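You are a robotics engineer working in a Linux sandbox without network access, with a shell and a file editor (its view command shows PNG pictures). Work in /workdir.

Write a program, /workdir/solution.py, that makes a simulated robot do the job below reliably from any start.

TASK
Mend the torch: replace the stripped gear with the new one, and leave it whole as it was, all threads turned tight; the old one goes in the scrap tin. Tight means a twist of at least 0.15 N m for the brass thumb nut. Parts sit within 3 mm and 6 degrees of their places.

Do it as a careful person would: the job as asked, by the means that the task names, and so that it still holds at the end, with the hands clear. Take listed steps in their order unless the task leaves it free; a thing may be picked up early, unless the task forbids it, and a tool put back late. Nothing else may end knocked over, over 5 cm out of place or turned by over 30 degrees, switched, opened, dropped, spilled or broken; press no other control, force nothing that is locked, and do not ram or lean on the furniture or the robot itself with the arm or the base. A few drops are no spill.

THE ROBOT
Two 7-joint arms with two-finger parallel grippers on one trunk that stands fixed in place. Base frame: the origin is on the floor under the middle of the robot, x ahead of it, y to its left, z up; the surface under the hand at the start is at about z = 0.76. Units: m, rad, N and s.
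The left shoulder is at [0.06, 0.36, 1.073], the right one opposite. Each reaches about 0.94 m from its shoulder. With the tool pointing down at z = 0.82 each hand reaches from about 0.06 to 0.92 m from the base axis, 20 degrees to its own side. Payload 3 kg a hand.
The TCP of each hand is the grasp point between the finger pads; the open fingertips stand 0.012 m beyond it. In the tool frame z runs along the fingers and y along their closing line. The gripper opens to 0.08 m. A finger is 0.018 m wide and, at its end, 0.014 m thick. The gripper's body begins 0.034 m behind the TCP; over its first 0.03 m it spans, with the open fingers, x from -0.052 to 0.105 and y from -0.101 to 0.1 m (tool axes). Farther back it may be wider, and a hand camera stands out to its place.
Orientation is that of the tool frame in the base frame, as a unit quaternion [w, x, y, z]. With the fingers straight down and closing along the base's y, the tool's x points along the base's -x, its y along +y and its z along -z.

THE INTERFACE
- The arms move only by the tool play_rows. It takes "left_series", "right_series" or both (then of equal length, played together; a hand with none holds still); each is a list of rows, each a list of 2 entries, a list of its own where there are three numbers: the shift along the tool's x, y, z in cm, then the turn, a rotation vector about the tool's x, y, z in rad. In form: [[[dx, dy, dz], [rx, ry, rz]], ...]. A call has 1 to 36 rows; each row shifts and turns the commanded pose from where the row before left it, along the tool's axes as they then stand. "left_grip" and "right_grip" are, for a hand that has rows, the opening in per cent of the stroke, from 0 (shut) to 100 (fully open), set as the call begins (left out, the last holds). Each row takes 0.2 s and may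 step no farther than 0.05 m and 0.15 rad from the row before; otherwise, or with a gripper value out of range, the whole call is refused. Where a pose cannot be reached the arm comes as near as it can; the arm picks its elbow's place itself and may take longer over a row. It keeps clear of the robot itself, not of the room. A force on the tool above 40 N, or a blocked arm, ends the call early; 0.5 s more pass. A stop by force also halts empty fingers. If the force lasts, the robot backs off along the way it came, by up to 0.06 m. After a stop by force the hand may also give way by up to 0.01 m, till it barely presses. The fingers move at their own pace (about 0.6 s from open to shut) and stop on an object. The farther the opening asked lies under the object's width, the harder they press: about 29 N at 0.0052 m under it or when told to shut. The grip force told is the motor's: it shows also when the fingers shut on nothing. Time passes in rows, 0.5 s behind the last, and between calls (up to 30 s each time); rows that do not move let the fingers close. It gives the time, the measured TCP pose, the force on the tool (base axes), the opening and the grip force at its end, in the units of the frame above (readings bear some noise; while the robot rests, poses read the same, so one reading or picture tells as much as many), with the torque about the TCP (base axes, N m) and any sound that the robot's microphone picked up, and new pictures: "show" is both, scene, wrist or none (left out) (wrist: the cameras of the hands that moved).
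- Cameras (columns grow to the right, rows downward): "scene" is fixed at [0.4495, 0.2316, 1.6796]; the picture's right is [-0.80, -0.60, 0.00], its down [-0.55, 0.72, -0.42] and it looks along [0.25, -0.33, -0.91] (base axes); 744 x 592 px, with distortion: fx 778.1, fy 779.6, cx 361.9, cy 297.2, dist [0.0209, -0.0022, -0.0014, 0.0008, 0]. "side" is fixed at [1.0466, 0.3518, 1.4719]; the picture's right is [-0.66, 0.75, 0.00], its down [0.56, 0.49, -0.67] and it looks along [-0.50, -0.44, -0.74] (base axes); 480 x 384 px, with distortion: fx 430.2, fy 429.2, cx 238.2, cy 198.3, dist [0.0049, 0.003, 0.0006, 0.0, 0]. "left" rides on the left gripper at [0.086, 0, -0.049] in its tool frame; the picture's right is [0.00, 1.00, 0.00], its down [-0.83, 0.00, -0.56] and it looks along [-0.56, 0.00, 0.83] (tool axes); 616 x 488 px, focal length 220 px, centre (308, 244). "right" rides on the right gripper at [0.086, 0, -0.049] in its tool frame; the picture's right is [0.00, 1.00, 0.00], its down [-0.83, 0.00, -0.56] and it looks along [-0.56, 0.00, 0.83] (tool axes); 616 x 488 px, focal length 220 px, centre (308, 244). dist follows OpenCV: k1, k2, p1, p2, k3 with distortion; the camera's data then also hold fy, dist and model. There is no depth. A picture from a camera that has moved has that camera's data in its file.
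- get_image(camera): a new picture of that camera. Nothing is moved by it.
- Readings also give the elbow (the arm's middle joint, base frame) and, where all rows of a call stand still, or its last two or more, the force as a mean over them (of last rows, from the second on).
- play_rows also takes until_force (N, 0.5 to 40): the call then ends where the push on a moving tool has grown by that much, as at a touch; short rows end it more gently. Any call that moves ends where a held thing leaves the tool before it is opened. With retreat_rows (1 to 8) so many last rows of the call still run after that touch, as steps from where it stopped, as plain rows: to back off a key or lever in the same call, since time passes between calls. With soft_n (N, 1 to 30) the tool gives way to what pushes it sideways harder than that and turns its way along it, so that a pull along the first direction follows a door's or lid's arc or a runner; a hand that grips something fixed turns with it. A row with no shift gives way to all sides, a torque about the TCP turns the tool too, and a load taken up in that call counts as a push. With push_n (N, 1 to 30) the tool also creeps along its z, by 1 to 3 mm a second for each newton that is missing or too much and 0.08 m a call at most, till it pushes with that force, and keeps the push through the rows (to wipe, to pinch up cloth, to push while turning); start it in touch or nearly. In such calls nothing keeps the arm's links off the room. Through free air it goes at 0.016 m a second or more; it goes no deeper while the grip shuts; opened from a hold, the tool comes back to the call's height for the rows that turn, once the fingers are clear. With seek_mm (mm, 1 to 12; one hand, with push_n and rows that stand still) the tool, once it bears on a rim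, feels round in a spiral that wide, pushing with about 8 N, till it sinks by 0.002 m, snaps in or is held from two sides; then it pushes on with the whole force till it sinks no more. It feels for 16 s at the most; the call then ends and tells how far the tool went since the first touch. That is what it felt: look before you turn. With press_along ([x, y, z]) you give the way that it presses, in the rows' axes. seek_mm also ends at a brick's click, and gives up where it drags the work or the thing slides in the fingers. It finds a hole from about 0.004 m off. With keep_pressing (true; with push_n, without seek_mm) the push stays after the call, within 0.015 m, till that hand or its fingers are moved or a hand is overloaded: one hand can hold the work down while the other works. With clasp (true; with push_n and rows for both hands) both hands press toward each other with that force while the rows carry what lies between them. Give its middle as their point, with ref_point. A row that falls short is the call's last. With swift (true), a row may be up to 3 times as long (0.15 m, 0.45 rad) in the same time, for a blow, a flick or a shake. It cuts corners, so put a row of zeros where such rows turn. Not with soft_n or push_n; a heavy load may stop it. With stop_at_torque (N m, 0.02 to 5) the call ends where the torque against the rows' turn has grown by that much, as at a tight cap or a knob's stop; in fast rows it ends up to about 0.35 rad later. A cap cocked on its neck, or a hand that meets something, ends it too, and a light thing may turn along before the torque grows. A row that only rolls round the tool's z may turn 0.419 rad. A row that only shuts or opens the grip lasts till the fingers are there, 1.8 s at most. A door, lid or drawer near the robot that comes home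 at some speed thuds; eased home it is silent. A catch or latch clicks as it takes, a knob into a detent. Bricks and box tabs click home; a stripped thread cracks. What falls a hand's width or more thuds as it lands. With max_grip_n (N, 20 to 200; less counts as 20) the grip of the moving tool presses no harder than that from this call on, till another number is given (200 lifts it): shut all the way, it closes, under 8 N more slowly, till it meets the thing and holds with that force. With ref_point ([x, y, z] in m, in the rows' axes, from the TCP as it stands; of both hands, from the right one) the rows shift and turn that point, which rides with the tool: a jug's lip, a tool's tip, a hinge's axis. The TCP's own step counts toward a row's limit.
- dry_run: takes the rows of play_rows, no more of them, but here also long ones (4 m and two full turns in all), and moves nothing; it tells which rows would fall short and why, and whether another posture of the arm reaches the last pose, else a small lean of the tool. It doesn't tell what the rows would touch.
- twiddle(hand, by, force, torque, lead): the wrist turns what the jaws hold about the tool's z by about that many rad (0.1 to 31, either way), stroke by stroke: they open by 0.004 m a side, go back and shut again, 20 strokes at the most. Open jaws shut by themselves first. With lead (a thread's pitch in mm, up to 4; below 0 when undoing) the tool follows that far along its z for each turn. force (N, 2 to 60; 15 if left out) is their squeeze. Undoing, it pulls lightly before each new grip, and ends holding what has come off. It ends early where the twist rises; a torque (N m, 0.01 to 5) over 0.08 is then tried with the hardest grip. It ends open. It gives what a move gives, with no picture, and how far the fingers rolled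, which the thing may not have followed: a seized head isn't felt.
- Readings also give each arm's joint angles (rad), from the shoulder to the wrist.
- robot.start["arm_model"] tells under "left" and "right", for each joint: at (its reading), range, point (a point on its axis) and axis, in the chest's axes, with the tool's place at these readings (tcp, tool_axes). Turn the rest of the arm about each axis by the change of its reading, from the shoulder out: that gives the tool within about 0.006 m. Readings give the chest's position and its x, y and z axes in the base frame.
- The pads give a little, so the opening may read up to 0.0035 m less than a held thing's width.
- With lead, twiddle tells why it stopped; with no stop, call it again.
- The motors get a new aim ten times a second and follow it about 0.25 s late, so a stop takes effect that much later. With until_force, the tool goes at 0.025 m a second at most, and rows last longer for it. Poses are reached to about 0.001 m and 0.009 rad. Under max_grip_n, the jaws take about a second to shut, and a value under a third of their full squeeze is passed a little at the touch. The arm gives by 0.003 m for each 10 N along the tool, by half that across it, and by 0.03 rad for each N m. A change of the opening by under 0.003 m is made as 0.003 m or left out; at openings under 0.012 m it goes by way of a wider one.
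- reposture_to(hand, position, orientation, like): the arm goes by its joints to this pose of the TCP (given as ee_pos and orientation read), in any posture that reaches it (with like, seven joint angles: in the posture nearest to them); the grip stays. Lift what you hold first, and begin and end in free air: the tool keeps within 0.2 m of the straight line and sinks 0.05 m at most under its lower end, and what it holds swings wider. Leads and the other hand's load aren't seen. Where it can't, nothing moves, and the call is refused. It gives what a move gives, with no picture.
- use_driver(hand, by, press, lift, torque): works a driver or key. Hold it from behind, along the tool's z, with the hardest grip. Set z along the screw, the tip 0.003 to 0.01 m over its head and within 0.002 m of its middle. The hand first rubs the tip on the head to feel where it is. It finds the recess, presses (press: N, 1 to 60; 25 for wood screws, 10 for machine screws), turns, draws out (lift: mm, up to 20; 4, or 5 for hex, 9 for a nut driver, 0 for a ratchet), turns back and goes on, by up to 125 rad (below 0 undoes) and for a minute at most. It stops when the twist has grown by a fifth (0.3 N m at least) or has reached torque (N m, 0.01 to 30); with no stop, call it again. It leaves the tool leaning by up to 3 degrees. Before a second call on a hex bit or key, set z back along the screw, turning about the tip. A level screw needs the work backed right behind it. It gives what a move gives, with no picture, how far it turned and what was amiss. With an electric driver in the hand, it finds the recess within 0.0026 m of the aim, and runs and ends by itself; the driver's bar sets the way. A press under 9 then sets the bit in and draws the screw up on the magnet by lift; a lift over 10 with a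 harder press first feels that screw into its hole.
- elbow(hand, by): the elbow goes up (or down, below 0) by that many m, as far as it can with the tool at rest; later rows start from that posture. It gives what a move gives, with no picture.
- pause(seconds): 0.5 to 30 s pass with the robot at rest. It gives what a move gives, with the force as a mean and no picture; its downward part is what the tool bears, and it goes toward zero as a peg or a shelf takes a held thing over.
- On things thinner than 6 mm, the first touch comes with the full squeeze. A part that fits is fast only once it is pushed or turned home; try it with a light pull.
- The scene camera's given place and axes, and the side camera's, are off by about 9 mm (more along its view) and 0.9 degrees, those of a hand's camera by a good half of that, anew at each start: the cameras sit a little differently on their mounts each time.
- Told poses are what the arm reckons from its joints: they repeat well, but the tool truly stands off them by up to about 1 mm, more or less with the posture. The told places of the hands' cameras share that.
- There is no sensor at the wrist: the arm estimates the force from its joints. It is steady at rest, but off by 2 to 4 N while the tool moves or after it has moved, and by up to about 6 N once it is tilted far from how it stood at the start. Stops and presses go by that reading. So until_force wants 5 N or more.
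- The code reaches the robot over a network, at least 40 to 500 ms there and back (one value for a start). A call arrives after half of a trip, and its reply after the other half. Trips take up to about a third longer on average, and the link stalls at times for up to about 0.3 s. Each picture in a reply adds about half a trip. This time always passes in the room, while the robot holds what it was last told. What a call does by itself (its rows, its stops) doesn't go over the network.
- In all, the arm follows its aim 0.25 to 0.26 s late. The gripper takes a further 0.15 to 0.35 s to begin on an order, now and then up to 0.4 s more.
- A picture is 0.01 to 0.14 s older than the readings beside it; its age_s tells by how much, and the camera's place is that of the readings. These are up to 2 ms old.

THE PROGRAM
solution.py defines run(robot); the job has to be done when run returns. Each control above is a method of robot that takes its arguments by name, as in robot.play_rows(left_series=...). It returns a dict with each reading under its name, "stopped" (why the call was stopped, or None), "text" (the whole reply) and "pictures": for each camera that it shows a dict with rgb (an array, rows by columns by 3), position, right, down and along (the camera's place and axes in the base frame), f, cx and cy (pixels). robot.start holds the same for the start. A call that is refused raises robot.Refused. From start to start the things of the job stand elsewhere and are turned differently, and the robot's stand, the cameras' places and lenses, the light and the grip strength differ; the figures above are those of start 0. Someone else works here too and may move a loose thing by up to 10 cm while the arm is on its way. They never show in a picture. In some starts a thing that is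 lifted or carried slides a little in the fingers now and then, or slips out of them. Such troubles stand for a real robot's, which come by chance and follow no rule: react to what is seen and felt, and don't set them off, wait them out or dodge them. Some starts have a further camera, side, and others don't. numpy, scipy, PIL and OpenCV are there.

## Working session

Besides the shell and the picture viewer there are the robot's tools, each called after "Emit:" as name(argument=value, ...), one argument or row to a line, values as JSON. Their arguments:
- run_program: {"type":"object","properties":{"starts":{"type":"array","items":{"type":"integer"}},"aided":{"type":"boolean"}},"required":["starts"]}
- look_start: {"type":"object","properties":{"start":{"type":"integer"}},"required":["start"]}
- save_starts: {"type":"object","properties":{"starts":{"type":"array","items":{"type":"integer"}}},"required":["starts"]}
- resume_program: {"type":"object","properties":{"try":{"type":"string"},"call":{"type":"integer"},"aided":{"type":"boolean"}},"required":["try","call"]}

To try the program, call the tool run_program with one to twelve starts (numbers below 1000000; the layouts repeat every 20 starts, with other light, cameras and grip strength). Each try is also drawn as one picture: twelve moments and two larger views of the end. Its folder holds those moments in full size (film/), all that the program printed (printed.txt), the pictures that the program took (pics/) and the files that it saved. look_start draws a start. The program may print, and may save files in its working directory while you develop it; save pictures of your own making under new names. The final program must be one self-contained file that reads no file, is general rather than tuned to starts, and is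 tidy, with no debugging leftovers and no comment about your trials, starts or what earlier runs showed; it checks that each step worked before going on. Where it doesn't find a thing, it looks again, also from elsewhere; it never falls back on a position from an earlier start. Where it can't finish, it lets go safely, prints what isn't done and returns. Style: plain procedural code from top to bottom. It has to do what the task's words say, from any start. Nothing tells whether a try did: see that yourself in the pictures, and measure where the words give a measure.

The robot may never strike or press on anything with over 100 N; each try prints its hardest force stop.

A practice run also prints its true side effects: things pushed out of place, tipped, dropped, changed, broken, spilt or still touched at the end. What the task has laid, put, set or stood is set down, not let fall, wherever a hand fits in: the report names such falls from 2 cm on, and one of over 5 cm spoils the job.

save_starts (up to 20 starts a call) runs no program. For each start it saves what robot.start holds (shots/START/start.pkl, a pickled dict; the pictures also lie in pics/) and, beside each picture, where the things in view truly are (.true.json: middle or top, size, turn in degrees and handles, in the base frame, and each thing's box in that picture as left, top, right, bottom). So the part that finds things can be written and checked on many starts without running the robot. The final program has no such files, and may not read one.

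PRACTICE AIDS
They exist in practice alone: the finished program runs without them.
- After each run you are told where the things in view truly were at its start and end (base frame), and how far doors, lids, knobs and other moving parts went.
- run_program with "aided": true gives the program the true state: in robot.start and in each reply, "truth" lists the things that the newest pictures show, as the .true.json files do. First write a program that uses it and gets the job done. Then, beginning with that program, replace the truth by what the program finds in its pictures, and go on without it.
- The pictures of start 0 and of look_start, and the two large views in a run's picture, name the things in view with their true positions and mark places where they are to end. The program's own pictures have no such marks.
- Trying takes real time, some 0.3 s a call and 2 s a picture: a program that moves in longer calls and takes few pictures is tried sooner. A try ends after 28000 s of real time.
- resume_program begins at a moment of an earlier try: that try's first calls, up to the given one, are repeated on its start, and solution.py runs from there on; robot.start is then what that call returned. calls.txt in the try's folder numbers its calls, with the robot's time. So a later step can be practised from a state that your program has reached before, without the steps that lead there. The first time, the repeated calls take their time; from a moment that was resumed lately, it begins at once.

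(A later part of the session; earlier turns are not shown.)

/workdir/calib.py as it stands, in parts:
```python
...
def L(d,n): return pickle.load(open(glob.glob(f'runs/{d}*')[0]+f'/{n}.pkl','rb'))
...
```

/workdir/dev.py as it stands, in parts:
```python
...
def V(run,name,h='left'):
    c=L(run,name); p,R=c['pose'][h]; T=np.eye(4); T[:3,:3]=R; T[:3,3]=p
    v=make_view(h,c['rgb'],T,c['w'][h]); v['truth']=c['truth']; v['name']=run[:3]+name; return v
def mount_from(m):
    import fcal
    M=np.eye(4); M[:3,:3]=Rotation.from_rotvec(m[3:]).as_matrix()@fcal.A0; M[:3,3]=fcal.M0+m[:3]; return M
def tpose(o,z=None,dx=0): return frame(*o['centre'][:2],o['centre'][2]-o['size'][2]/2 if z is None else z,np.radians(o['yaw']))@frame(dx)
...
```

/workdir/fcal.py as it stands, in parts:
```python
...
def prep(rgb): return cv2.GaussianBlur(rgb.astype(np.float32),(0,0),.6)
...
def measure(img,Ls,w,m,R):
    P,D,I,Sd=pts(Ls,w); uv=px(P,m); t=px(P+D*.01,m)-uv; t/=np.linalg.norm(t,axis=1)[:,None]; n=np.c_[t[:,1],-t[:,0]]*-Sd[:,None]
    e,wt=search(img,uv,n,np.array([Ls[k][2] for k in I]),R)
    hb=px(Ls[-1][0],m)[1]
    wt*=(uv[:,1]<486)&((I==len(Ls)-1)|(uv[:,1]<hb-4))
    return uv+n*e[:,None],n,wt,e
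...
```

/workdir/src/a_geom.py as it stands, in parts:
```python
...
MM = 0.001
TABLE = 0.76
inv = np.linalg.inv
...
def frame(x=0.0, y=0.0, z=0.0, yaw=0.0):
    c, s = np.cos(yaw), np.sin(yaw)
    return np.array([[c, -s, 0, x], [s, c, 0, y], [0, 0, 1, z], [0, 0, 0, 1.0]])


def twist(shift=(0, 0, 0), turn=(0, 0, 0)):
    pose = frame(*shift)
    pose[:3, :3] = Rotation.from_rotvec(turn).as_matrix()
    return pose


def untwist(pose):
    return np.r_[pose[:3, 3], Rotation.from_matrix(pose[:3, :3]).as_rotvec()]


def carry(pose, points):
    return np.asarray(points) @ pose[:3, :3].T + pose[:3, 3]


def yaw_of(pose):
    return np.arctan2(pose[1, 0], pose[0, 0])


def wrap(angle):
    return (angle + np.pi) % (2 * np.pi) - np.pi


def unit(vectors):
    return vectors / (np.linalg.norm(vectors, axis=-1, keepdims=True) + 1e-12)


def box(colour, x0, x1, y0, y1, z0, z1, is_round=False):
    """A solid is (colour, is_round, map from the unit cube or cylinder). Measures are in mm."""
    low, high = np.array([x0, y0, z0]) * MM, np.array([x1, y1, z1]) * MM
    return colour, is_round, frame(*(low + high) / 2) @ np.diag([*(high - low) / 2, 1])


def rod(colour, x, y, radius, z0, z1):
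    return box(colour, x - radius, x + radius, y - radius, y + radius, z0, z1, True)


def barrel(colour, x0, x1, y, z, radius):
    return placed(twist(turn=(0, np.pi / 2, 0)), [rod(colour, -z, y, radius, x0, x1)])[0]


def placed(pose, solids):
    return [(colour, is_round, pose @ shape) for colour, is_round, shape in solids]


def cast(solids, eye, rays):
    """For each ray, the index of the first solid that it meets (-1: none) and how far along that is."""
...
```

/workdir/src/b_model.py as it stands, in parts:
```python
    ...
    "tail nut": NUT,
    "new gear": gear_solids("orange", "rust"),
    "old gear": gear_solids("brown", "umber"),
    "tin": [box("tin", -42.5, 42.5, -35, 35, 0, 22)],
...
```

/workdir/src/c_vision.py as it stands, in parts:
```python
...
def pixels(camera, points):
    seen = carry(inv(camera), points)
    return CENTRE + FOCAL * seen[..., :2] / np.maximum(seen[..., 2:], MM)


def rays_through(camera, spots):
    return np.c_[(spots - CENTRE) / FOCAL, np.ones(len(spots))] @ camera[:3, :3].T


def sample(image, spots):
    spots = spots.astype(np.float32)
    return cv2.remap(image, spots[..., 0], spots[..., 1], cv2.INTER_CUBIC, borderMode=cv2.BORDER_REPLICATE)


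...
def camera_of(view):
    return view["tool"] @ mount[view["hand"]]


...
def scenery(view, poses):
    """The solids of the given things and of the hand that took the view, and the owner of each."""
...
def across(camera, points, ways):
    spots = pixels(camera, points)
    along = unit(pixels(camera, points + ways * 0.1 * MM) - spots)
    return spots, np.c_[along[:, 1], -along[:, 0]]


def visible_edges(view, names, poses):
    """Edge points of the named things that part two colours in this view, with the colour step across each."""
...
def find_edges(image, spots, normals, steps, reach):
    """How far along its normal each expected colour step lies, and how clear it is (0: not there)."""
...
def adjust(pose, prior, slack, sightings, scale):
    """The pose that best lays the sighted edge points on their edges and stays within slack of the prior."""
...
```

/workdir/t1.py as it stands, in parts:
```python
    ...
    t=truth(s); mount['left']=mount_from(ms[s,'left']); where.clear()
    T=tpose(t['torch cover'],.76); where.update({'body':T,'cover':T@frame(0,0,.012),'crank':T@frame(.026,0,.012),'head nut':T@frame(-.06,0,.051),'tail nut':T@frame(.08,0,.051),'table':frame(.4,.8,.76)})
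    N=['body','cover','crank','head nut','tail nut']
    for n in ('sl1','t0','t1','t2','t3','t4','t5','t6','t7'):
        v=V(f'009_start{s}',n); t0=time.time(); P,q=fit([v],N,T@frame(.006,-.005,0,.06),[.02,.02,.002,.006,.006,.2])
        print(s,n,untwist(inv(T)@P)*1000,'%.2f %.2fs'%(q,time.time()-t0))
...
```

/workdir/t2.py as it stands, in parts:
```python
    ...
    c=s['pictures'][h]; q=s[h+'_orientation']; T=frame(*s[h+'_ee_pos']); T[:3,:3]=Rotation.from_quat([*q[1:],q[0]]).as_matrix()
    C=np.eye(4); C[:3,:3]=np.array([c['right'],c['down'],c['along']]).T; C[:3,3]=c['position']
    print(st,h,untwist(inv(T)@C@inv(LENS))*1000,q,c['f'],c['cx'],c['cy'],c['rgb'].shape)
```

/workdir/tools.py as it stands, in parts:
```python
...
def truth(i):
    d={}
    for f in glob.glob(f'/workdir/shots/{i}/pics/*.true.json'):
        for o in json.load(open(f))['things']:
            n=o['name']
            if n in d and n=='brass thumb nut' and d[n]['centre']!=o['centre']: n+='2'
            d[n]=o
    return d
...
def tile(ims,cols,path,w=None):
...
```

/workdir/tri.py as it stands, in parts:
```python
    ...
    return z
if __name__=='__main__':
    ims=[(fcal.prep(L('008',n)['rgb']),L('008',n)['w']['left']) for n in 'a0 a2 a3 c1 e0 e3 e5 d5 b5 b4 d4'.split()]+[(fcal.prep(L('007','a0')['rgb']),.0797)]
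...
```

```bash
cd /workdir && cat > bun.py <<'EOF'
from dev import *
import dev, fcal
D=dict(bx0=-92.5,bx1=92,by=35,bz0=1,bz1=11.5,fx0=-99,fx1=-93,fy=35.3,fz1=52,fz0=1,nr=26,hx1=-110,hx0=-136.5,hz=31,hr=29,zx0=-146,zr=29.5,sx0=-127,sx1=-115,sy=6,sz=63,
 gx0=-86,gx1=-48,gy0=-28,gy1=-14,gz=13.5,tx0=-85,tx1=-45,ty=22,tz=18,tr=5.3,wx=-37,wr=7.6,wz=30,wb=1.7,px=-10,pr=1.5,pz=24,ax=26,ar=1.5,az0=20,az1=29,
 s1=-60,s2=80,por=4.3,poz=48,str_=2.4,stz=63.5,dx=-23,dy=24.5,dpr=4,dr=2.2,dz0=31,dz=39,
 cz=39,cy=36,cx=92.5,colz=52,colr=10,hole=3,ribx=-17,riby=7,ribz=52,hubr=9.5,hubz=73,armx=41,army=5,armz0=62,armz1=68,kx=35,kr=6,kz=86,
 brx=19,bry=32,brz=3,brr=2.8,nutr=12,nutz=14,nutb=2.7,gr=17.3,gz1=6,pir=5.8,piz=18,gb=1.9,tinx=42.5,tiny=35,tinz=22,tinz0=0)
def model(d):
    globals().update({'_'+k:v for k,v in d.items()})
    gear=lambda face,teeth:[rod(teeth,0,0,_gr,0,_gz1),rod(face,0,0,_gr,_gz1,_gz1+.1),rod(teeth,0,0,_pir,_gz1,_piz),rod(face,0,0,_pir,_piz,_piz+.1),rod('black',0,0,_gb,_piz+.1,_piz+.2)]
    nut=[rod('knurl',0,0,_nutr,0,_nutz),rod('brass',0,0,_nutr,_nutz,_nutz+.1),rod('black',0,0,_nutb,_nutz+.1,_nutz+.2)]
    return {'body':[box('black',_bx0,_bx1,-_by,_by,_bz0,_bz1),box('yellow',_fx0,_fx1,-_fy,_fy,_fz0,_fz1),barrel('yellow',_hx1,_fx0,0,_hz,_nr),barrel('yellow',_hx0,_hx1,0,_hz,_hr),barrel('black',_zx0,_hx0,0,_hz,_zr),box('red',_sx0,_sx1,-_sy,_sy,58,_sz),
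      box('green',_gx0,_gx1,_gy0,_gy1,11,_gz),barrel('green',_tx0,_tx1,_ty,_tz,_tr),rod('white',_wx,0,_wr,12,_wz),rod('black',_wx,0,_wb,_wz,_wz+.1),rod('steel',_px,0,_pr,12,_pz),rod('black',_ax,0,7,12,_az0),rod('steel',_ax,0,_ar,_az0,_az1),
      *[rod('black',x,0,_por,12,_poz) for x in (_s1,_s2)],*[rod('steel',x,0,_str_,_poz,_stz) for x in (_s1,_s2)],*[rod('black',_dx,y,_dpr,12,_dz0) for y in (-_dy,_dy)],*[rod('steel',_dx,y,_dr,_dz0,_dz) for y in (-_dy,_dy)]],
     'cover':[box('yellow',-_cx,_cx,-_cy,_cy,0,_cz),box('yellow',_ribx,17,-_riby,_riby,_cz,_ribz),rod('yellow',_ax,0,_colr,_cz,_colz),*[rod('black',x,0,_hole,_cz,_cz+.1) for x in (_s1,_s2)]],
     'crank':[rod('grey',0,0,_hubr,_colz,_hubz),box('grey',0,_armx,-_army,_army,_armz0,_armz1),rod('red',_kx,0,_kr,_armz1,_kz)],
     'bridge':[box('blue',-_brx,_brx,-_bry,_bry,0,_brz),box('blue',-11,11,-5,5,3,15),*[rod('black',0,y,_brr,_brz,_brz+.1) for y in (-_dy,_dy)]],
     'head nut':nut,'tail nut':nut,'new gear':gear('orange','rust'),'old gear':gear('brown','umber'),'tin':[box('tin',-_tinx,_tinx,-_tiny,_tiny,_tinz0,_tinz)]}
def rel(d,n):
    return {'body':frame(),'cover':frame(0,0,.012),'crank':frame(d['ax']*MM,0,.012),'head nut':frame(d['s1']*MM,0,.012+d['cz']*MM),'tail nut':frame(d['s2']*MM,0,.012+d['cz']*MM)}[n]
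if os.path.exists('D.pkl'): D.update(pickle.load(open('D.pkl','rb')))
def VC(run,name,h='left'):
    c=L(run,name); v=V(run,name,h); v['read']=v['tool']
    C=np.eye(4); C[:3,:3]=Rotation.from_matrix(np.array([c['right'],c['down'],c['along']]).T).as_matrix(); C[:3,3]=c['position']; v['tool']=C@inv(LENS); return v
def leaf(o): return frame(*o['centre'][:2],.76,np.radians(o['yaw']+90))@frame(-.068)
def scenes():
    S=[]; CL=['body','cover','crank','head nut','tail nut']
    for s in (2,5,8,13,17,19):
        t=truth(s); vs=[VC(f'009_start{s}',n) for n in ['sl1']+[f't{k}' for k in range(8)]]
        lf=[o for v in vs for o in v['truth'] if o['name']=='leaflet'][0]
        S.append(dict(s=s,views=vs,fixed={'leaflet':leaf(lf),'table':frame(.4,.8,.76)},groups=[[CL,tpose(t['torch cover'],.76)],[['new gear'],tpose(t['new gear'],.76)],[['tin'],tpose(t['scrap tin'],.76)]]))
    t=truth(14); fx={'leaflet':frame(.925,.255,.76),'table':frame(.705,.59,.76)}
    for ns,extra in ((['a%d'%k for k in range(8)]+['b0'],'bo'),(['c%d'%k for k in range(8)]+['b5'],'o'),(['e%d'%k for k in range(8)]+['d5'],'')):
        T=frame(.7735,.2655,.76,np.radians(-83))@frame(.027); C=frame(.72,.045,.76,-np.pi/2)
        g=[[['body'],T],[['bridge'],T@frame(-.023,0,.031) if 'b' in extra else frame(.799,.46,.76,-np.pi/2)],[['old gear'],T@frame(-.01,0,.012) if 'o' in extra else frame(.799,.53,.76)],[['new gear'],frame(.813,.1,.76)],[['head nut'],frame(.7,.449,.76)],[['tail nut'],frame(.7,.399,.76)],[['cover'],C]]
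        S.append(dict(s=14,views=[VC('008',n) for n in ns],fixed=dict(fx,crank=C@frame(.026,0,-.004,np.radians(-93))),groups=g))
    return S
def poses(sc,d):
    p=dict(sc['fixed'])
    for names,T in sc['groups']:
        for n in names: p[n]=T@rel(d,n) if len(names)>1 else T
    return p
if __name__=='__main__':
    Ls,ms=pickle.load(open('Ls1.pkl','rb')); ms[14,'left']=np.load('m14.npy'); body=Ls[-1]
    S=scenes(); K=list(D); D0=dict(D); starts=sorted({sc['s'] for sc in S})
    X0=np.array([l[:2] for l in Ls[:-1]]).ravel(); X=X0.copy(); nl=len(X)
    for sc in S:
        sc['T0']=[g[1] for g in sc['groups']]
        for v in sc['views']: v['tool0']=v['tool']; v['g']=fcal.prep(v['rgb'])
    fixed={'cx':.05,'cy':.3,'brx':.3,'bry':.3}
    for it,reach in enumerate((5,4,3,3,2,2,2)):
        M=model(D); SOLIDS.update(M); dM={k:(model({**D,k:D[k]+.01}),{**D,k:D[k]+.01}) for k in K}
        o_m=len(K)+nl; o=o_m+6*len(starts); idx={}
        for i,sc in enumerate(S):
            for j in range(len(sc['groups'])): idx['g',i,j]=o; o+=6
            for j in range(len(sc['views'])): idx['v',i,j]=o; o+=6
        H=np.zeros((o,o)); b=np.zeros(o); stats={}; cols={}
        def prior(i0,val,sig):
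            i=np.arange(i0,i0+len(val)); H[i,i]+=1/np.square(sig); b[i]-=val/np.square(sig)
        def add(ix,J,r,w): H[np.ix_(ix,ix)]+=(J*w)@J.T; b[ix]-=(J*w)@r
        prior(0,np.array([D[k]-D0[k] for k in K]),np.array([fixed.get(k,1.) for k in K])); prior(len(K),X-X0,.001)
        for a,s in enumerate(starts): prior(o_m+6*a,ms[s,'left'],.01)
        LL=[[a,b_,l[2],l[3]] for (a,b_),l in zip(X.reshape(-1,2,3),Ls)]+[body]
        for i,sc in enumerate(S):
            m=ms[sc['s'],'left']; mount['left']=mount_from(m); P=poses(sc,D); om=o_m+6*starts.index(sc['s'])
            for j,(names,T) in enumerate(sc['groups']): prior(idx['g',i,j],untwist(inv(sc['T0'][j])@T),np.array([.001,.001,.0004,.001,.001,.01]))
            for jv,v in enumerate(sc['views']):
                prior(idx['v',i,jv],untwist(inv(v['tool0'])@v['tool']),np.array([.0002]*3+[.0005]*3))
                q,n,wt,e=fcal.measure(v['g'],LL,v['opening'],m,2); Pf,_,I,Sd=fcal.pts(LL,v['opening']); wt=wt*(I<len(LL)-1)
                f=lambda Pf,m:((fcal.px(Pf,m)-q)*n).sum(1); r=f(Pf,m)
                J=[(f(fcal.pts([[a,b_,l[2],l[3]] for (a,b_),l in zip((X+e_).reshape(-1,2,3),Ls)]+[body],v['opening'])[0],m)-r)/1e-6 for e_ in np.eye(nl)*1e-6]+[(f(Pf,m+e_)-r)/1e-6 for e_ in np.eye(6)*1e-6]
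                add(np.r_[len(K):len(K)+nl,om:om+6],np.array(J),r,wt/(1+(r/.4)**2))
                cam=camera_of(v); solids,owners=scenery(v,P)
                for jg,(names,T) in enumerate(sc['groups']):
                    if np.linalg.norm(T[:3,3]-cam[:3,3])>.3: continue
                    pts,nrm,st,src=visible_edges(v,names,P)
                    if len(pts)<10: continue
                    uv=pixels(cam,pts); off,cl=find_edges(v['image'],uv,nrm,st,reach); q=uv+nrm*off[:,None]
                    f=lambda cam,pts:((pixels(cam,pts)-q)*nrm).sum(1); r=f(cam,pts)
                    keys=[(owners[k],k-np.flatnonzero(owners==owners[k])[0]) for k in range(len(owners))]
                    us={k:carry(inv(solids[k][2]),pts[src==k]) for k in set(src)}
                    J=[]
                    for k in K:
                        p2=pts.copy(); M2,D2=dM[k]
                        for s_,u in us.items():
                            nme,kk=keys[s_]; p2[src==s_]=carry((T@rel(D2,nme) if len(names)>1 else T)@M2[nme][kk][2],u)
                        J.append((f(cam,p2)-r)/.01)
                    E=np.eye(6)*1e-6
                    J+=[(f(v['tool']@mount_from(m+e_),pts)-r)/1e-6 for e_ in E]+[(f(cam,carry(T@twist(e_[:3],e_[3:])@inv(T),pts))-r)/1e-6 for e_ in E]+[(f(v['tool']@twist(e_[:3],e_[3:])@mount['left'],pts)-r)/1e-6 for e_ in E]
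                    add(np.r_[:len(K),om:om+6,idx['g',i,jg]:idx['g',i,jg]+6,idx['v',i,jv]:idx['v',i,jv]+6],np.array(J),r,cl/(1+(r/(reach/3))**2))
                    for s_ in us: stats.setdefault(keys[s_],[]).append(np.c_[r,cl][src==s_])
                    for sg in (-1.8,1.8):
                        fi=cast(solids,cam[:3,3],rays_through(cam,uv+sg*nrm))[0]; c=sample(v['rgb'],(q+sg*nrm)[None])[0]
                        for k,cc in zip(fi[cl>0],c[cl>0]): cols.setdefault(solids[k][0] if k>=0 else 'floor',[]).append(cc)
        x=np.linalg.solve(H,b)
        for a,k in enumerate(K): D[k]+=x[a]
        X+=x[len(K):len(K)+nl]
        for a,s in enumerate(starts): ms[s,'left']=ms[s,'left']+x[o_m+6*a:o_m+6*a+6]
        for (t,i,j),o in idx.items():
            if t=='g': S[i]['groups'][j][1]=S[i]['groups'][j][1]@twist(x[o:o+3],x[o+3:o+6])
            else: S[i]['views'][j]['tool']=S[i]['views'][j]['tool']@twist(x[o:o+3],x[o+3:o+6])
        a=np.vstack([np.vstack(v) for v in stats.values()]); print(it,np.median(abs(a[a[:,1]>0,0])),np.mean(a[:,1]>0),flush=True)
    print({k:round(float(v),2) for k,v in D.items()})
    print(' '.join(f"{k[0][:6]}{k[1]}:{len(a)}/{np.mean(a[:,1]>0):.2f}/{np.median(abs(a[a[:,1]>0,0])):.2f}" for k,a in sorted((k,np.vstack(v)) for k,v in stats.items())))
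    print({k:tuple(int(x) for x in np.median(v,0)) for k,v in cols.items()})
    print(X.reshape(-1,6)*1000); old=pickle.load(open('Ls1.pkl','rb'))[1]
    for s in starts: print(s,(ms[s,'left']-old[s,'left'])*1000)
    for sc in S: print(sc['s'],untwist(inv(sc['T0'][0])@sc['groups'][0][1])*1000,np.std([untwist(inv(v['tool0'])@v['tool']) for v in sc['views']],0)*1000,np.std([untwist(inv(v['read'])@v['tool']) for v in sc['views']],0)*1000)
    pickle.dump(D,open('D.pkl','wb')); pickle.dump(([[a,b_,l[2],l[3]] for (a,b_),l in zip(X.reshape(-1,2,3),Ls)]+[body],ms),open('Ls2.pkl','wb'))
    pickle.dump([(sc['groups'],[v['tool'] for v in sc['views']]) for sc in S],open('Sc.pkl','wb'))
EOF
time OMP_NUM_THREADS=1 python bun.py 2>&1 | grep -v Warn
```

```text
0 1.4497437563897622 0.8854753257139049
1 0.4500716946199139 0.9369559156107686
2 0.3179152957210575 0.9345604530903718
3 0.28953349454859234 0.9352612855740923
4 0.2662216008711302 0.9182829304163985
5 0.2570911797937393 0.9172316470840874
6 0.2527250598684889 0.9159921510914888
{'bx0': -94.03, 'bx1': 92.05, 'by': 35.57, 'bz0': 0.65, 'bz1': 10.65, 'fx0': -100.96, 'fx1': -93.85, 'fy': 33.36, 'fz1': 53.03, 'fz0': 1.09, 'nr': 25.82, 'hx1': -110.16, 'hx0': -135.33, 'hz': 31.03, 'hr': 30.05, 'zx0': -145.56, 'zr': 30.16, 'sx0': -126.15, 'sx1': -115.22, 'sy': 6.6, 'sz': 63.6, 'gx0': -85.85, 'gx1': -47.75, 'gy0': -28.13, 'gy1': -13.78, 'gz': 13.95, 'tx0': -83.4, 'tx1': -45.08, 'ty': 21.54, 'tz': 17.34, 'tr': 6.67, 'wx': -37.17, 'wr': 8.55, 'wz': 30.41, 'wb': 1.87, 'px': -9.62, 'pr': 2.05, 'pz': 22.83, 'ax': 26.41, 'ar': 2.08, 'az0': 19.98, 'az1': 29.0, 's1': -59.6, 's2': 79.5, 'por': 5.22, 'poz': 47.61, 'str_': 3.09, 'stz': 63.18, 'dx': -23.64, 'dy': 25.82, 'dpr': 3.87, 'dr': 2.57, 'dz0': 30.55, 'dz': 36.51, 'cz': 38.78, 'cy': 36.01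, 'cx': 92.45, 'colz': 52.63, 'colr': 9.26, 'hole': 3.92, 'ribx': -17.0, 'riby': 7.03, 'ribz': 51.36, 'hubr': 9.56, 'hubz': 70.96, 'armx': 39.87, 'army': 4.61, 'armz0': 62.11, 'armz1': 69.65, 'kx': 34.14, 'kr': 6.6, 'kz': 84.85, 'brx': 19.0, 'bry': 31.86, 'brz': 2.33, 'brr': 2.89, 'nutr': 12.66, 'nutz': 13.86, 'nutb': 3.29, 'gr': 18.66, 'gz1': 6.71, 'pir': 6.85, 'piz': 17.88, 'gb': 2.08, 'tinx': 41.96, 'tiny': 33.82, 'tinz': 20.62, 'tinz0': 2.13}
body0:4957/0.91/0.18 body1:1477/0.90/0.31 body2:72/0.43/1.31 body3:2160/0.96/0.27 body4:2189/1.00/0.26 body5:500/1.00/0.21 body6:1113/0.98/0.19 body7:863/0.86/0.57 body8:540/0.85/0.96 body9:171/0.95/0.73 body10:180/0.95/0.27 body11:2/1.00/1.64 body12:499/0.99/0.20 body13:127/0.66/0.32 body14:349/0.98/0.19 body15:537/0.73/0.16 body16:484/0.95/0.20 body18:32/1.00/0.14 body19:336/0.98/0.19 body20:327/0.90/0.23 bridge0:1014/0.98/0.20 bridge1:55/0.93/0.88 bridge2:31/1.00/0.27 bridge3:60/1.00/0.30 cover0:4523/0.94/0.17 cover1:14/0.64/1.10 cover2:226/0.81/0.35 cover3:40/1.00/0.20 crank0:993/0.91/0.39 crank1:578/0.96/0.39 crank2:721/0.92/0.32 head n0:945/0.93/0.56 head n1:960/0.80/0.30 head n2:635/1.00/0.19 new ge0:366/0.74/0.71 new ge1:360/0.89/0.63 new ge2:251/0.96/0.64 new ge3:180/0.97/0.48 new ge4:198/1.00/0.18 old ge0:120/0.76/0.47 old ge1:427/0.77/0.38 old ge2:170/0.72/0.79 old ge3:53/0.75/0.54 old ge4:108/1.00/0.25 tail n0:1022/0.87/0.57 tail n1:742/0.92/0.26 tail n2:522/0.99/0.22 tin0:387/0.61/0.39
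{'black': (14, 5, 1), 'wood': (93, 44, 15), 'yellow': (202, 142, 29), 'paper': (180, 155, 128), 'red': (167, 25, 8), 'grey': (47, 29, 11), 'brass': (189, 132, 41), 'knurl': (111, 58, 2), 'tin': (163, 20, 8), 'rust': (60, 4, 0), 'orange': (209, 98, 29), None: (128, 68, 27), 'green': (24, 48, 18), 'blue': (31, 51, 109), 'white': (202, 187, 172), 'steel': (94, 78, 68), 'umber': (25, 3, 0), 'brown': (82, 41, 17), 'floor': (69, 41, 21)}
[[  7.05941   8.82825  11.03728   6.08884  -0.45569  11.5957 ]
 [  8.88899   9.28582   6.3156    8.954     9.37164  -6.2938 ]
 [  8.47291   7.90855  -5.95109  -9.89653   7.90319  -5.92617]
 [ -8.73356   7.79662  -5.46593  -9.21981  -0.21533  -5.08279]
 [ -8.68239  -0.03362  -1.76723  -7.65311   0.38053   2.95826]
 [  8.55499  14.30157  13.21439   9.07229  14.39412  -0.47829]
 [  8.64867  12.61926  -0.604    10.65604  22.89161 -18.9838 ]
 [ 10.81465  25.04384 -21.47805  11.05849  24.93587 -31.87692]
 [ -8.78887   7.74222  -5.72872 -10.0137   15.73461 -19.34337]
 [ -9.96308  11.57047 -22.91259 -10.27163  11.58518 -27.99824]]
2 [-0.40735 -0.05767 -0.58237 -0.60524 -1.10626 -0.34172]
5 [-0.36451 -0.15648 -0.54605 -1.10269 -1.8925  -1.38971]
8 [-0.43356 -0.19024 -0.73378 -0.77717  0.36114 -1.92154]
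13 [-0.37198 -0.20531 -0.61804 -1.09061 -0.85741 -1.35278]
14 [-0.42944 -0.10387 -0.79418  0.11687  0.66525 -1.13812]
17 [-0.26257 -0.11108 -0.27359 -0.63773 -4.92089 -0.94535]
19 [-0.26061 -0.01858 -0.32923  0.7794  -4.3712  -0.67068]
2 [-0.71094 -0.08686  0.06231  0.52221 -0.34508  7.10999] [0.06029 0.0895  0.06132 0.04704 0.04912 0.06842] [0.16787 0.21709 0.09756 0.75367 0.57414 0.62247]
5 [-0.56774  1.95297  0.25759  0.2126  -0.13931  5.81187] [0.04946 0.08196 0.09377 0.08895 0.04768 0.08278] [0.13844 0.12879 0.17139 0.91591 0.80054 0.88881]
8 [ 0.10568  0.13709 -0.23786  0.5031  -0.20113 -0.59292] [0.13647 0.09722 0.14074 0.0721  0.09078 0.10436] [0.2126  0.18857 0.18183 0.78662 1.00372 0.71079]
13 [-1.08748 -0.44138 -0.14447  0.74432 -0.29214 -4.66634] [0.04314 0.05136 0.11525 0.05157 0.02675 0.05713] [0.18318 0.19632 0.16123 1.16997 0.76172 0.83905]
17 [ 0.30251  0.25381  0.00886 -0.72313 -0.546    4.00578] [0.09531 0.0787  0.14724 0.1062  0.06419 0.11947] [0.17475 0.21139 0.24411 0.56413 1.09504 0.95503]
19 [-0.47444 -0.23175 -0.31009  0.3342   0.76189  1.53335] [0.10864 0.07703 0.11154 0.03812 0.09811 0.10475] [0.18849 0.12132 0.24491 0.75756 1.01857 0.84298]
14 [-2.49455 -0.31662 -0.05143 -0.18008  0.26188 -5.57045] [0.13731 0.11883 0.16608 0.07265 0.08339 0.12273] [0.44749 0.27386 0.32666 0.95739 1.35391 1.36469]
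14 [-0.52387 -0.29035 -0.0356  -0.51335  0.261   -5.33022] [0.1057  0.09859 0.18725 0.05193 0.0894  0.15725] [0.52936 0.36737 0.31837 1.23163 1.28729 1.17631]
14 [-0.59209  1.18131 -0.07715 -0.25686  0.1158   2.365  ] [0.12701 0.10255 0.12103 0.07602 0.07376 0.12931] [0.34825 0.30899 0.2834  0.87979 1.25074 1.12962]
real	1m4.043s
user	1m2.813s
sys	0m1.166s
```

```bash
cd /workdir && cat > t2.py <<'EOF'
from dev import *
np.set_printoptions(precision=2)
A=[]
for s in range(20):
    t=truth(s)
    if not all(k in t for k in('brass thumb nut','brass thumb nut2','torch cover','torch crank','torch body')): continue
    n=sorted([np.array(t[k]['centre']) for k in('brass thumb nut','brass thumb nut2')],key=lambda p:-p[1]); ex=unit(n[1]-n[0]); c=np.array(t['torch cover']['centre'])
    A.append([(p-c)@ex*1000 for p in n+[np.array(t[k]['centre']) for k in('torch crank','torch body')]])
print(len(A),np.mean(A,0),np.std(A,0))
EOF
OMP_NUM_THREADS=1 python t2.py
python - <<'EOF'
s=open('/workdir/bun.py').read()
s=s.replace("tinz0=0)","tinz0=0,beta=0)")
s=s.replace("f=lambda cam,pts:((pixels(cam,pts)-q)*nrm).sum(1); r=f(cam,pts)",
"""cA,cB=[sample(v['rgb'],(q+sg*nrm)[None])[0].mean(1) for sg in (-2,2)]; con=(cB-cA)/(cB+cA+10)
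                    f=lambda cam,pts:((pixels(cam,pts)-q)*nrm).sum(1)-D['beta']*con; r=f(cam,pts)""")
s=s.replace("J.append((f(cam,p2)-r)/.01)","J.append((f(cam,p2)-r)/.01 if k!='beta' else -con)")
s=s.replace("fixed={'cx':.05,'cy':.3,'brx':.3,'bry':.3}","fixed={'cx':.3,'cy':.3,'brx':.3,'bry':.3}")
s=s.replace("Ls,ms=pickle.load(open('Ls1.pkl','rb')); ms[14,'left']=np.load('m14.npy'); body=Ls[-1]","Ls,ms=pickle.load(open('Ls2.pkl','rb')); body=Ls[-1]")
s=s.replace("S=scenes(); K=list(D)","S=scenes()\n    for sc,(g,_) in zip(S,pickle.load(open('Sc.pkl','rb'))):\n        for a,b in zip(sc['groups'],g): a[1]=frame(*b[1][:2,3],a[1][2,3],yaw_of(b[1]))\n    K=list(D)")
s=s.replace("(5,4,3,3,2,2,2)","(3,2,2,2)").replace("[.001,.001,.0004,.001,.001,.01]","[.003,.003,.0004,.001,.001,.03]")
open('/workdir/bun.py','w').write(s)
EOF
OMP_NUM_THREADS=1 python bun.py 2>&1 | grep -v Warn | cut -c1-1800 | head -5
```

```text
20 [-59.51  79.5   41.98 -26.98] [0.41 0.39 0.31 0.33]
0 0.3429781684304772 0.9330882352941177
1 0.24753949378523837 0.9168760405630392
2 0.23615858993539846 0.9171187005666839
3 0.23302067655088915 0.9182502580292635
{'bx0': -94.16, 'bx1': 91.91, 'by': 35.52, 'bz0': 0.13, 'bz1': 10.83, 'fx0': -100.96, 'fx1': -93.74, 'fy': 33.22, 'fz1': 52.79, 'fz0': 0.96, 'nr': 25.01, 'hx1': -110.4, 'hx0': -135.09, 'hz': 30.89, 'hr': 30.0, 'zx0': -145.64, 'zr': 30.17, 'sx0': -126.14, 'sx1': -115.1, 'sy': 6.66, 'sz': 63.45, 'gx0': -85.68, 'gx1': -47.7, 'gy0': -28.02, 'gy1': -13.84, 'gz': 13.83, 'tx0': -83.14, 'tx1': -45.53, 'ty': 21.29, 'tz': 16.72, 'tr': 6.95, 'wx': -37.71, 'wr': 8.93, 'wz': 29.67, 'wb': 2.18, 'px': -9.62, 'pr': 1.97, 'pz': 22.49, 'ax': 26.37, 'ar': 1.98, 'az0': 20.0, 'az1': 28.87, 's1': -59.57, 's2': 79.39, 'por': 5.31, 'poz': 47.65, 'str_': 3.03, 'stz': 63.06, 'dx':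 -23.63, 'dy': 25.8, 'dpr': 3.93, 'dr': 2.5, 'dz0': 30.6, 'dz': 36.26, 'cz': 38.61, 'cy': 35.89, 'cx': 92.28, 'colz': 52.83, 'colr': 9.45, 'hole': 4.07, 'ribx': -17.0, 'riby': 6.94, 'ribz': 51.31, 'hubr': 9.68, 'hubz': 70.75, 'armx': 39.92, 'army': 4.65, 'armz0': 61.87, 'armz1': 69.81, 'kx': 34.08, 'kr': 6.68, 'kz': 84.6, 'brx': 18.92, 'bry': 31.8, 'brz': 2.36, 'brr': 3.07, 'nutr': 12.62, 'nutz': 13.9, 'nutb': 3.3, 'gr': 18.48, 'gz1': 6.89, 'pir': 6.79, 'piz': 18.02, 'gb': 2.21, 'tinx': 42.08, 'tiny': 33.84, 'tinz': 20.52, 'tinz0': 2.65, 'beta': 0.28}
```

```bash
cd /workdir
python - <<'EOF'
import pickle,numpy as np
np.set_printoptions(precision=1,suppress=True,linewidth=200)
Ls,ms=pickle.load(open('/workdir/Ls2.pkl','rb'))
rows=',\n'.join('    ('+', '.join('%.2f'%v for v in np.r_[a,b]*1000)+f', {p}, {n})' for a,b,p,n in Ls[:-1])
open('/workdir/src/b_model.py','w').write('''

# ---------------------------------------------------------------- what the things look like

COLOURS = {
    "wood": (140, 76, 42), "floor": (125, 110, 92), "paper": (205, 195, 182), "black": (20, 14, 12),
    "grey": (50, 43, 40), "yellow": (202, 148, 28), "red": (170, 27, 16), "tin": (135, 20, 14),
    "steel": (112, 100, 92), "white": (202, 192, 182), "green": (32, 72, 28), "blue": (31, 60, 130),
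    "brass": (189, 136, 46), "knurl": (111, 60, 6), "orange": (215, 104, 30), "rust": (75, 14, 3),
    "brown": (115, 66, 33), "umber": (34, 11, 4),
}
STUDS = (-59.5, 79.5)
AXLE, PIN, DOWELS, KNOB = 26.5, -9.5, -23.5, 34.1


def gear_solids(face, teeth):
    return [rod(teeth, 0, 0, 18.4, 0, 6.7), rod(face, 0, 0, 18.4, 6.7, 6.8), rod(teeth, 0, 0, 6.8, 6.7, 17.8),
            rod(face, 0, 0, 6.8, 17.8, 17.9), rod("black", 0, 0, 2.1, 17.9, 18)]


NUT = [rod("knurl", 0, 0, 12.6, 0, 13.8), rod("brass", 0, 0, 12.6, 13.8, 13.9), rod("black", 0, 0, 3.3, 13.9, 14)]
SOLIDS = {
    "body": [box("black", -94, 92, -35.5, 35.5, 0.5, 10.8), box("yellow", -101, -93.8, -33.3, 33.3, 1, 53),
             barrel("yellow", -110.3, -101, 0, 31, 25.5), barrel("yellow", -135.2, -110.3, 0, 31, 30),
             barrel("black", -145.6, -135.2, 0, 31, 30.2), box("red", -126.1, -115.1, -6.6, 6.6, 58, 63.5),
             box("green", -85.7, -47.7, -28, -13.8, 10, 13.9), barrel("green", -83.3, -45.3, 21.4, 17, 6.8),
             rod("white", -37.5, 0, 8.7, 12, 30), rod("black", -37.5, 0, 2, 30, 30.1),
             rod("steel", PIN, 0, 2, 12, 22.7), rod("black", AXLE, 0, 7, 10, 20), rod("steel", AXLE, 0, 2, 20, 29),
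             *[rod("black", x, 0, 5.3, 10, 47.6) for x in STUDS], *[rod("steel", x, 0, 3, 47.6, 63.1) for x in STUDS],
             *[rod("black", DOWELS, y, 3.9, 10, 30.6) for y in (-25.8, 25.8)],
             *[rod("steel", DOWELS, y, 2.5, 30.6, 36.4) for y in (-25.8, 25.8)]],
    "cover": [box("yellow", -92.4, 92.4, -36, 36, 0, 38.8), box("yellow", -17, 17, -7, 7, 38.8, 51.4),
              rod("yellow", AXLE, 0, 9.3, 38.8, 52.6), *[rod("black", x, 0, 4, 38.8, 38.9) for x in STUDS]],
    "crank": [rod("grey", 0, 0, 9.6, 52.6, 70.9), box("grey", 0, 39.9, -4.6, 4.6, 62, 69.7),
              rod("red", KNOB, 0, 6.6, 69.7, 84.8)],
    "bridge": [box("blue", -19, 19, -31.9, 31.9, 0, 2.4), box("blue", -10.7, 10.7, -5, 5, 2.4, 15),
               *[rod("black", 0, y, 3, 2.4, 2.5) for y in (-25.8, 25.8)]],
    "head nut": NUT,
    "tail nut": NUT,
    "new gear": gear_solids("orange", "rust"),
    "old gear": gear_solids("brown", "umber"),
    "tin": [box("tin", -42, 42, -34, 34, 2, 21)],
    "leaflet": placed(twist(turn=(0, 0.295, 0)), [box("paper", 0, 3, -210, 210, 0, 303)]),
    "table": [box("wood", 0, 900, -1500, 0, -25, 0)],
}

# Edges of a finger in the tool frame, y counted from its pad: two ends (mm), sign of the step in brightness, points.
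FINGER_EDGES = [
'''+rows+''',
]
''')
EOF
cat > src/d_find.py <<'EOF'


# ---------------------------------------------------------------- calibration and search

def finger_sighting(view, tool, reach):
    """Sights the edges of both fingers; tool is the supposed pose of the hand in its camera's frame."""
    points, ways, steps = [], [], []
    for *ends, sign, count in FINGER_EDGES:
        start, end = np.reshape(ends, (2, 3)) * MM + [0, view["opening"] / 2, 0]
        for side in (-1, 1):
            points.append(np.linspace(start, end, count + 2)[1:-1] * [1, side, 1])
            ways.append(np.tile(unit(end - start) * [1, side, 1], (count, 1)))
            steps.append(np.tile(np.array([90.0, 20, 12]) * -side * sign, (count, 1)))
    points, ways, steps = np.vstack(points), np.vstack(ways), np.vstack(steps)
    spots, normals = across(inv(tool), points, ways)
    offsets, clarity = find_edges(view["image"], spots, normals, steps, reach)
    return np.eye(4), points, spots + normals * offsets[:, None], normals, clarity


def calibrate(hand, views):
    """Finds how the camera really sits on the hand from where the fingers show in its pictures."""
    def settle(tool, views, reaches):
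        for reach in reaches:
            sightings = [finger_sighting(view, tool, reach) for view in views]
            tool, share = adjust(tool, inv(LENS), [0.01] * 3 + [0.012] * 3, sightings, reach / 4)
        return tool, share

    seeds = [inv(LENS) @ frame(*(np.array(corner) - 1) * 0.007) for corner in np.ndindex(3, 3, 3)]
    tool, _ = max((settle(seed, views[:2], (8, 5, 3)) for seed in seeds), key=lambda result: result[1])
    tool, share = settle(tool, views, (3, 2, 2))
    mount[hand] = inv(tool)
    return share


def hues(view):
    """Sorts the pixels by colour, after balancing the picture on the table's wood."""
    rgb = cv2.GaussianBlur(view["rgb"].astype(np.float32), (0, 0), 0.8)
    hue, saturation, _ = cv2.split(cv2.cvtColor(rgb, cv2.COLOR_RGB2HSV))
    wooden = (hue > 10) & (hue < 32) & (saturation > 0.45) & (saturation < 0.8)
    if wooden.sum() > 2000:
        rgb *= np.array([160, 92, 54], np.float32) / np.median(rgb[wooden], axis=0)
    hue, saturation, value = cv2.split(cv2.cvtColor(rgb, cv2.COLOR_RGB2HSV))
    return {"wood": (hue > 10) & (hue < 32) & (saturation > 0.47) & (value > 70),
            "floor": (saturation < 0.45) & (value > 30),
            "paper": (saturation < 0.3) & (value > 150),
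            "yellow": (hue > 33) & (hue < 65) & (saturation > 0.55) & (value > 70),
            "tin": ((hue < 10) | (hue > 340)) & (saturation > 0.65) & (value > 40),
            "orange": (hue > 12) & (hue < 34) & (saturation > 0.76) & (value > 165),
            "blue": (hue > 195) & (hue < 260) & (saturation > 0.4),
            "dark": value < 70}


CELL = 0.004
GRID = np.stack(np.meshgrid(np.arange(0.4, 1.15, CELL), np.arange(-0.7, 0.8, CELL), indexing="ij"), axis=-1)


def from_above(views, colour, height, hidden_by=None):
    """Map of the table at a height: for each cell, the share of the views that see it in the given colour."""
    points = np.dstack([GRID, np.full(GRID.shape[:2], TABLE + height)])
    votes, count = np.zeros(GRID.shape[:2]), np.zeros(GRID.shape[:2])
    for view in views:
        camera = camera_of(view)
        spots = pixels(camera, points)
        seen = (abs(spots - CENTRE) < CENTRE).all(2) & (np.linalg.norm(points - camera[:3, 3], axis=2) < 0.6)
        seen[seen] = cast(scenery(view, hidden_by or {})[0], camera[:3, 3], points[seen] - camera[:3, 3])[1] > 1
        votes += seen * sample(hues(view)[colour].astype(np.float32), spots)
        count += seen
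    return votes / np.maximum(count, 1)


def border(before, after):
    """The longest straight border from one kind of cell to the other down the rows: its row at each column."""
    run = np.ones((5, 1))
    before, after = (cv2.erode(np.uint8(kind > 0.5), run) > 0 for kind in (before, after))
    rows, columns = np.nonzero(before[:-8] & after[8:])
    best, line = 0, None
    for slope in np.linspace(-0.3, 0.3, 121):
        level = rows + 4 - slope * columns
        votes = np.convolve(np.bincount(np.int32(level + 200.5), minlength=4), np.ones(4), "same")
        if votes.max() > max(best, 40):
            on_line = abs(level + 200 - votes.argmax()) < 3
            best, line = votes.max(), np.polyfit(columns[on_line], rows[on_line] + 4, 1)
    return None if line is None else np.polyval(line, np.arange(before.shape[1]))


def find_furniture(views):
    """Finds the table's near left corner and the leaflet that stands behind the work."""
    wood, floor, paper = (from_above(views, colour, 0) for colour in ("wood", "floor", "paper"))
    (x0, y0), ys = GRID[0, 0], GRID[0, :, 1]
    front, end, foot = border(floor, wood), border(wood.T, floor.T), border(wood, paper)
    if front is not None:
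        left = ys[-1] if end is None else y0 + CELL * end[int(np.clip(front.mean() + 20, 0, len(end) - 1))]
        where["table"] = frame(x0 + CELL * np.interp(left, ys, front), left, TABLE, np.arctan(front[0] - front[1]))
    if foot is not None:
        seeds = [frame(x0 + CELL * row, y, TABLE, np.arctan(foot[0] - foot[1])) for row, y in zip(foot[::12], ys[::12])]
        fits = [fit(views, ["leaflet"], seed, [0.01, 0.05, MM, MM, 0.02, 0.03], (16, 8, 4)) for seed in seeds]
        where["leaflet"] = max(fits, key=lambda result: result[1])[0]


# How to search for a thing: its colour, the height and width of that patch, the share that it fills, turns to try.
LOOKS = {"body": ("yellow", 0.04, 0.06, 0.5, 12), "cover": ("yellow", 0.035, 0.06, 0.5, 12),
         "bridge": ("blue", 0.004, 0.035, 0.3, 6), "tin": ("tin", 0.012, 0.06, 0.4, 6),
         "new gear": ("orange", 0.008, 0.032, 0.1, 1), "old gear": ("dark", 0.006, 0.036, 0.05, 1),
         "head nut": ("yellow", 0.012, 0.024, 0.2, 1), "tail nut": ("yellow", 0.012, 0.024, 0.2, 1)}
ON_TABLE = np.array([0.03, 0.03, 0.0015, 0.006, 0.006, 0.5])


def search(views, names):
    """Looks for things that move as one anywhere on the table. Gives the first one's pose and the share found."""
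    colour, height, width, filled, turns = LOOKS[names[0]]
    others = {name: pose for name, pose in where.items() if name not in names}
    patch = cv2.blur(from_above(views, colour, height, others), (int(width / CELL),) * 2)
    x, y, _ = np.moveaxis(carry(inv(where["table"]), np.dstack([GRID, 0 * patch])), 2, 0)
    patch *= (x > 0) & (x < 0.45) & (y < 0)
    best = np.eye(4), 0.0
    for _ in range(6):
        if patch.max() < filled or best[1] > 0.85:
            break
        spot = GRID[np.unravel_index(patch.argmax(), patch.shape)]
        patch[np.linalg.norm(GRID - spot, axis=2) < width] = 0
        view = min(views, key=lambda view: np.linalg.norm(camera_of(view)[:3, 3] - [*spot, TABLE]))
        for yaw in np.arange(turns) * np.pi / 6:
            pose = fit([view], names, frame(*spot, TABLE, yaw), ON_TABLE, (20, 12, 6) if turns > 1 else (6, 4))[0]
            best = max(best, fit([view], names, level(pose), ON_TABLE, (4, 2)), key=lambda result: result[1])
    return best
EOF
cat >> src/a_geom.py <<'EOF'
EOF
python - <<'EOF'
s=open('/workdir/src/a_geom.py').read()
s=s.replace('''def wrap(angle):''','''def level(pose, height=TABLE):
    return frame(*pose[:2, 3], height, yaw_of(pose))


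def wrap(angle):''')
open('/workdir/src/a_geom.py','w').write(s)
s=open('/workdir/src/d_find.py').read()
s=s.replace("level = rows + 4 - slope * columns","offset = rows + 4 - slope * columns").replace("np.int32(level + 200.5)","np.int32(offset + 200.5)").replace("abs(level + 200","abs(offset + 200")
open('/workdir/src/d_find.py','w').write(s)
EOF
cat > t2.py <<'EOF'
from dev import *
from bun import VC,leaf
import dev
np.set_printoptions(precision=1)
ms=pickle.load(open('Ls2.pkl','rb'))[1]; ims=[]
for s in (2,5,8,13,17,19):
    t=truth(s); run=f'009_start{s}'; where.clear(); t0=time.time()
    vl=[VC(run,n) for n in ('sl0','sl1','t0')]; vr=[VC(run,n,'right') for n in ('sr0','sr1','sr2')]
    print(s,'cal %.2f %.2f'%(calibrate('left',vl),calibrate('right',vr)),untwist(mount['left']@inv(mount_from(ms[s,'left'])))*1000,'%.1f'%(time.time()-t0))
    vs=vl[:2]+vr[:2]; find_furniture(vs)
    lf=[o for v in vl for o in v['truth'] if o['name']=='leaflet'][0]
    print('  table',untwist(where['table'])*1000,'leaf',untwist(inv(leaf(lf))@where['leaflet'])*1000,'%.1f'%(time.time()-t0))
    N=['body','cover','crank','head nut','tail nut']; where.update({'body':frame(),'cover':frame(0,0,.012),'crank':frame(.0265,0,.012),'head nut':frame(-.0595,0,.051),'tail nut':frame(.0795,0,.051)})
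    for names,k in ((N,'torch cover'),(['tin'],'scrap tin'),(['new gear'],'new gear')):
        P,q=search(vs,names); print('  ',k,untwist(inv(tpose(t[k],.76))@P)*1000,'%.2f %.1f'%(q,time.time()-t0))
        for n in names[1:]: where[n]=P@where[n]
        where[names[0]]=P
    m=[from_above(vs,c,0) for c in ('wood','floor','paper','yellow','tin','orange')]
    im=np.stack(m,-1)@np.array([(120,70,30),(60,60,90),(150,150,120),(255,255,0),(255,0,0),(0,255,0)]); ims.append(np.uint8(im.clip(0,255))[::-1,::-1])
tile(ims,3,'v/a.png',640)
EOF
OMP_NUM_THREADS=1 python t2.py
```

```text
2 cal 0.95 0.95 [ 0.  -0.  -0.   0.4 -5.1 -0.3] 1.8
  table [534.4 550.  760.    0.    0.   -0.7] leaf [ 2.9  0.   3.   0.2 -5.8 -6.5] 3.1
   torch cover [-1.3  0.8  0.6  3.3  1.1  7. ] 0.98 7.6
   scrap tin [   1.3    2.1   -0.3    0.3    1.1 3139.2] 0.79 8.1
   new gear [  -1.2    1.4    0.3   -0.    -0.7 2233.1] 0.95 8.4
5 cal 0.92 0.91 [ 0.2  0.  -0.1  0.9 -1.7  2.9] 0.9
  table [539.1 599.4 760.    0.    0.   -5.4] leaf [ 0.9  1.9  3.3  0.  10.4 -6.1] 2.6
   torch cover [-0.2  2.   1.2  1.6 -0.7  3.5] 0.93 3.8
   scrap tin [  -2.     3.8   -1.1   -1.1    0.5 3107.6] 0.64 4.3
   new gear [   0.4   -0.8    0.2    0.2   -0.2 2055.5] 0.69 4.7
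8 cal 0.95 0.95 [ 0.   0.  -0.   1.1 -3.7  2.3] 1.1
  table [586.1 546.1 760.    0.    0.   -0.4] leaf [ 0.1 -1.   3.1 -0.3  7.6 -5.5] 2.2
   torch cover [ 0.4  0.9  0.6  4.3  0.2 -1.4] 0.98 3.3
   scrap tin [-1.  -1.9 -0.3  0.9  0.3 -1.6] 0.83 3.8
   new gear [  -0.1    1.    -0.     0.2   -0.  2378.2] 0.93 4.1
13 cal 0.94 0.94 [-0.1 -0.   0.   0.5 -5.5  0.7] 1.1
  table [533.9 501.9 760.    0.    0.   -0.1] leaf [ 1.2  0.4  2.7  0.3 -1.2  7. ] 2.4
   torch cover [-1.6  1.   0.5  3.6  2.6 -4.6] 0.98 4.9
   scrap tin [-2.3 -2.4 -1.2  0.2 -0.3  2.3] 0.85 5.4
   new gear [   0.7   -0.6    0.3    0.7   -0.3 1150.2] 0.70 5.9
17 cal 0.93 0.95 [ 0.1 -0.   0.   0.3  1.5  0.6] 1.4Traceback (most recent call last):
  File "/workdir/t2.py", line 12, in <module>
    print('  table',untwist(where['table'])*1000,'leaf',untwist(inv(leaf(lf))@where['leaflet'])*1000,'%.1f'%(time.time()-t0))
                                                                              ~~~~~^^^^^^^^^^^
KeyError: 'leaflet'
```

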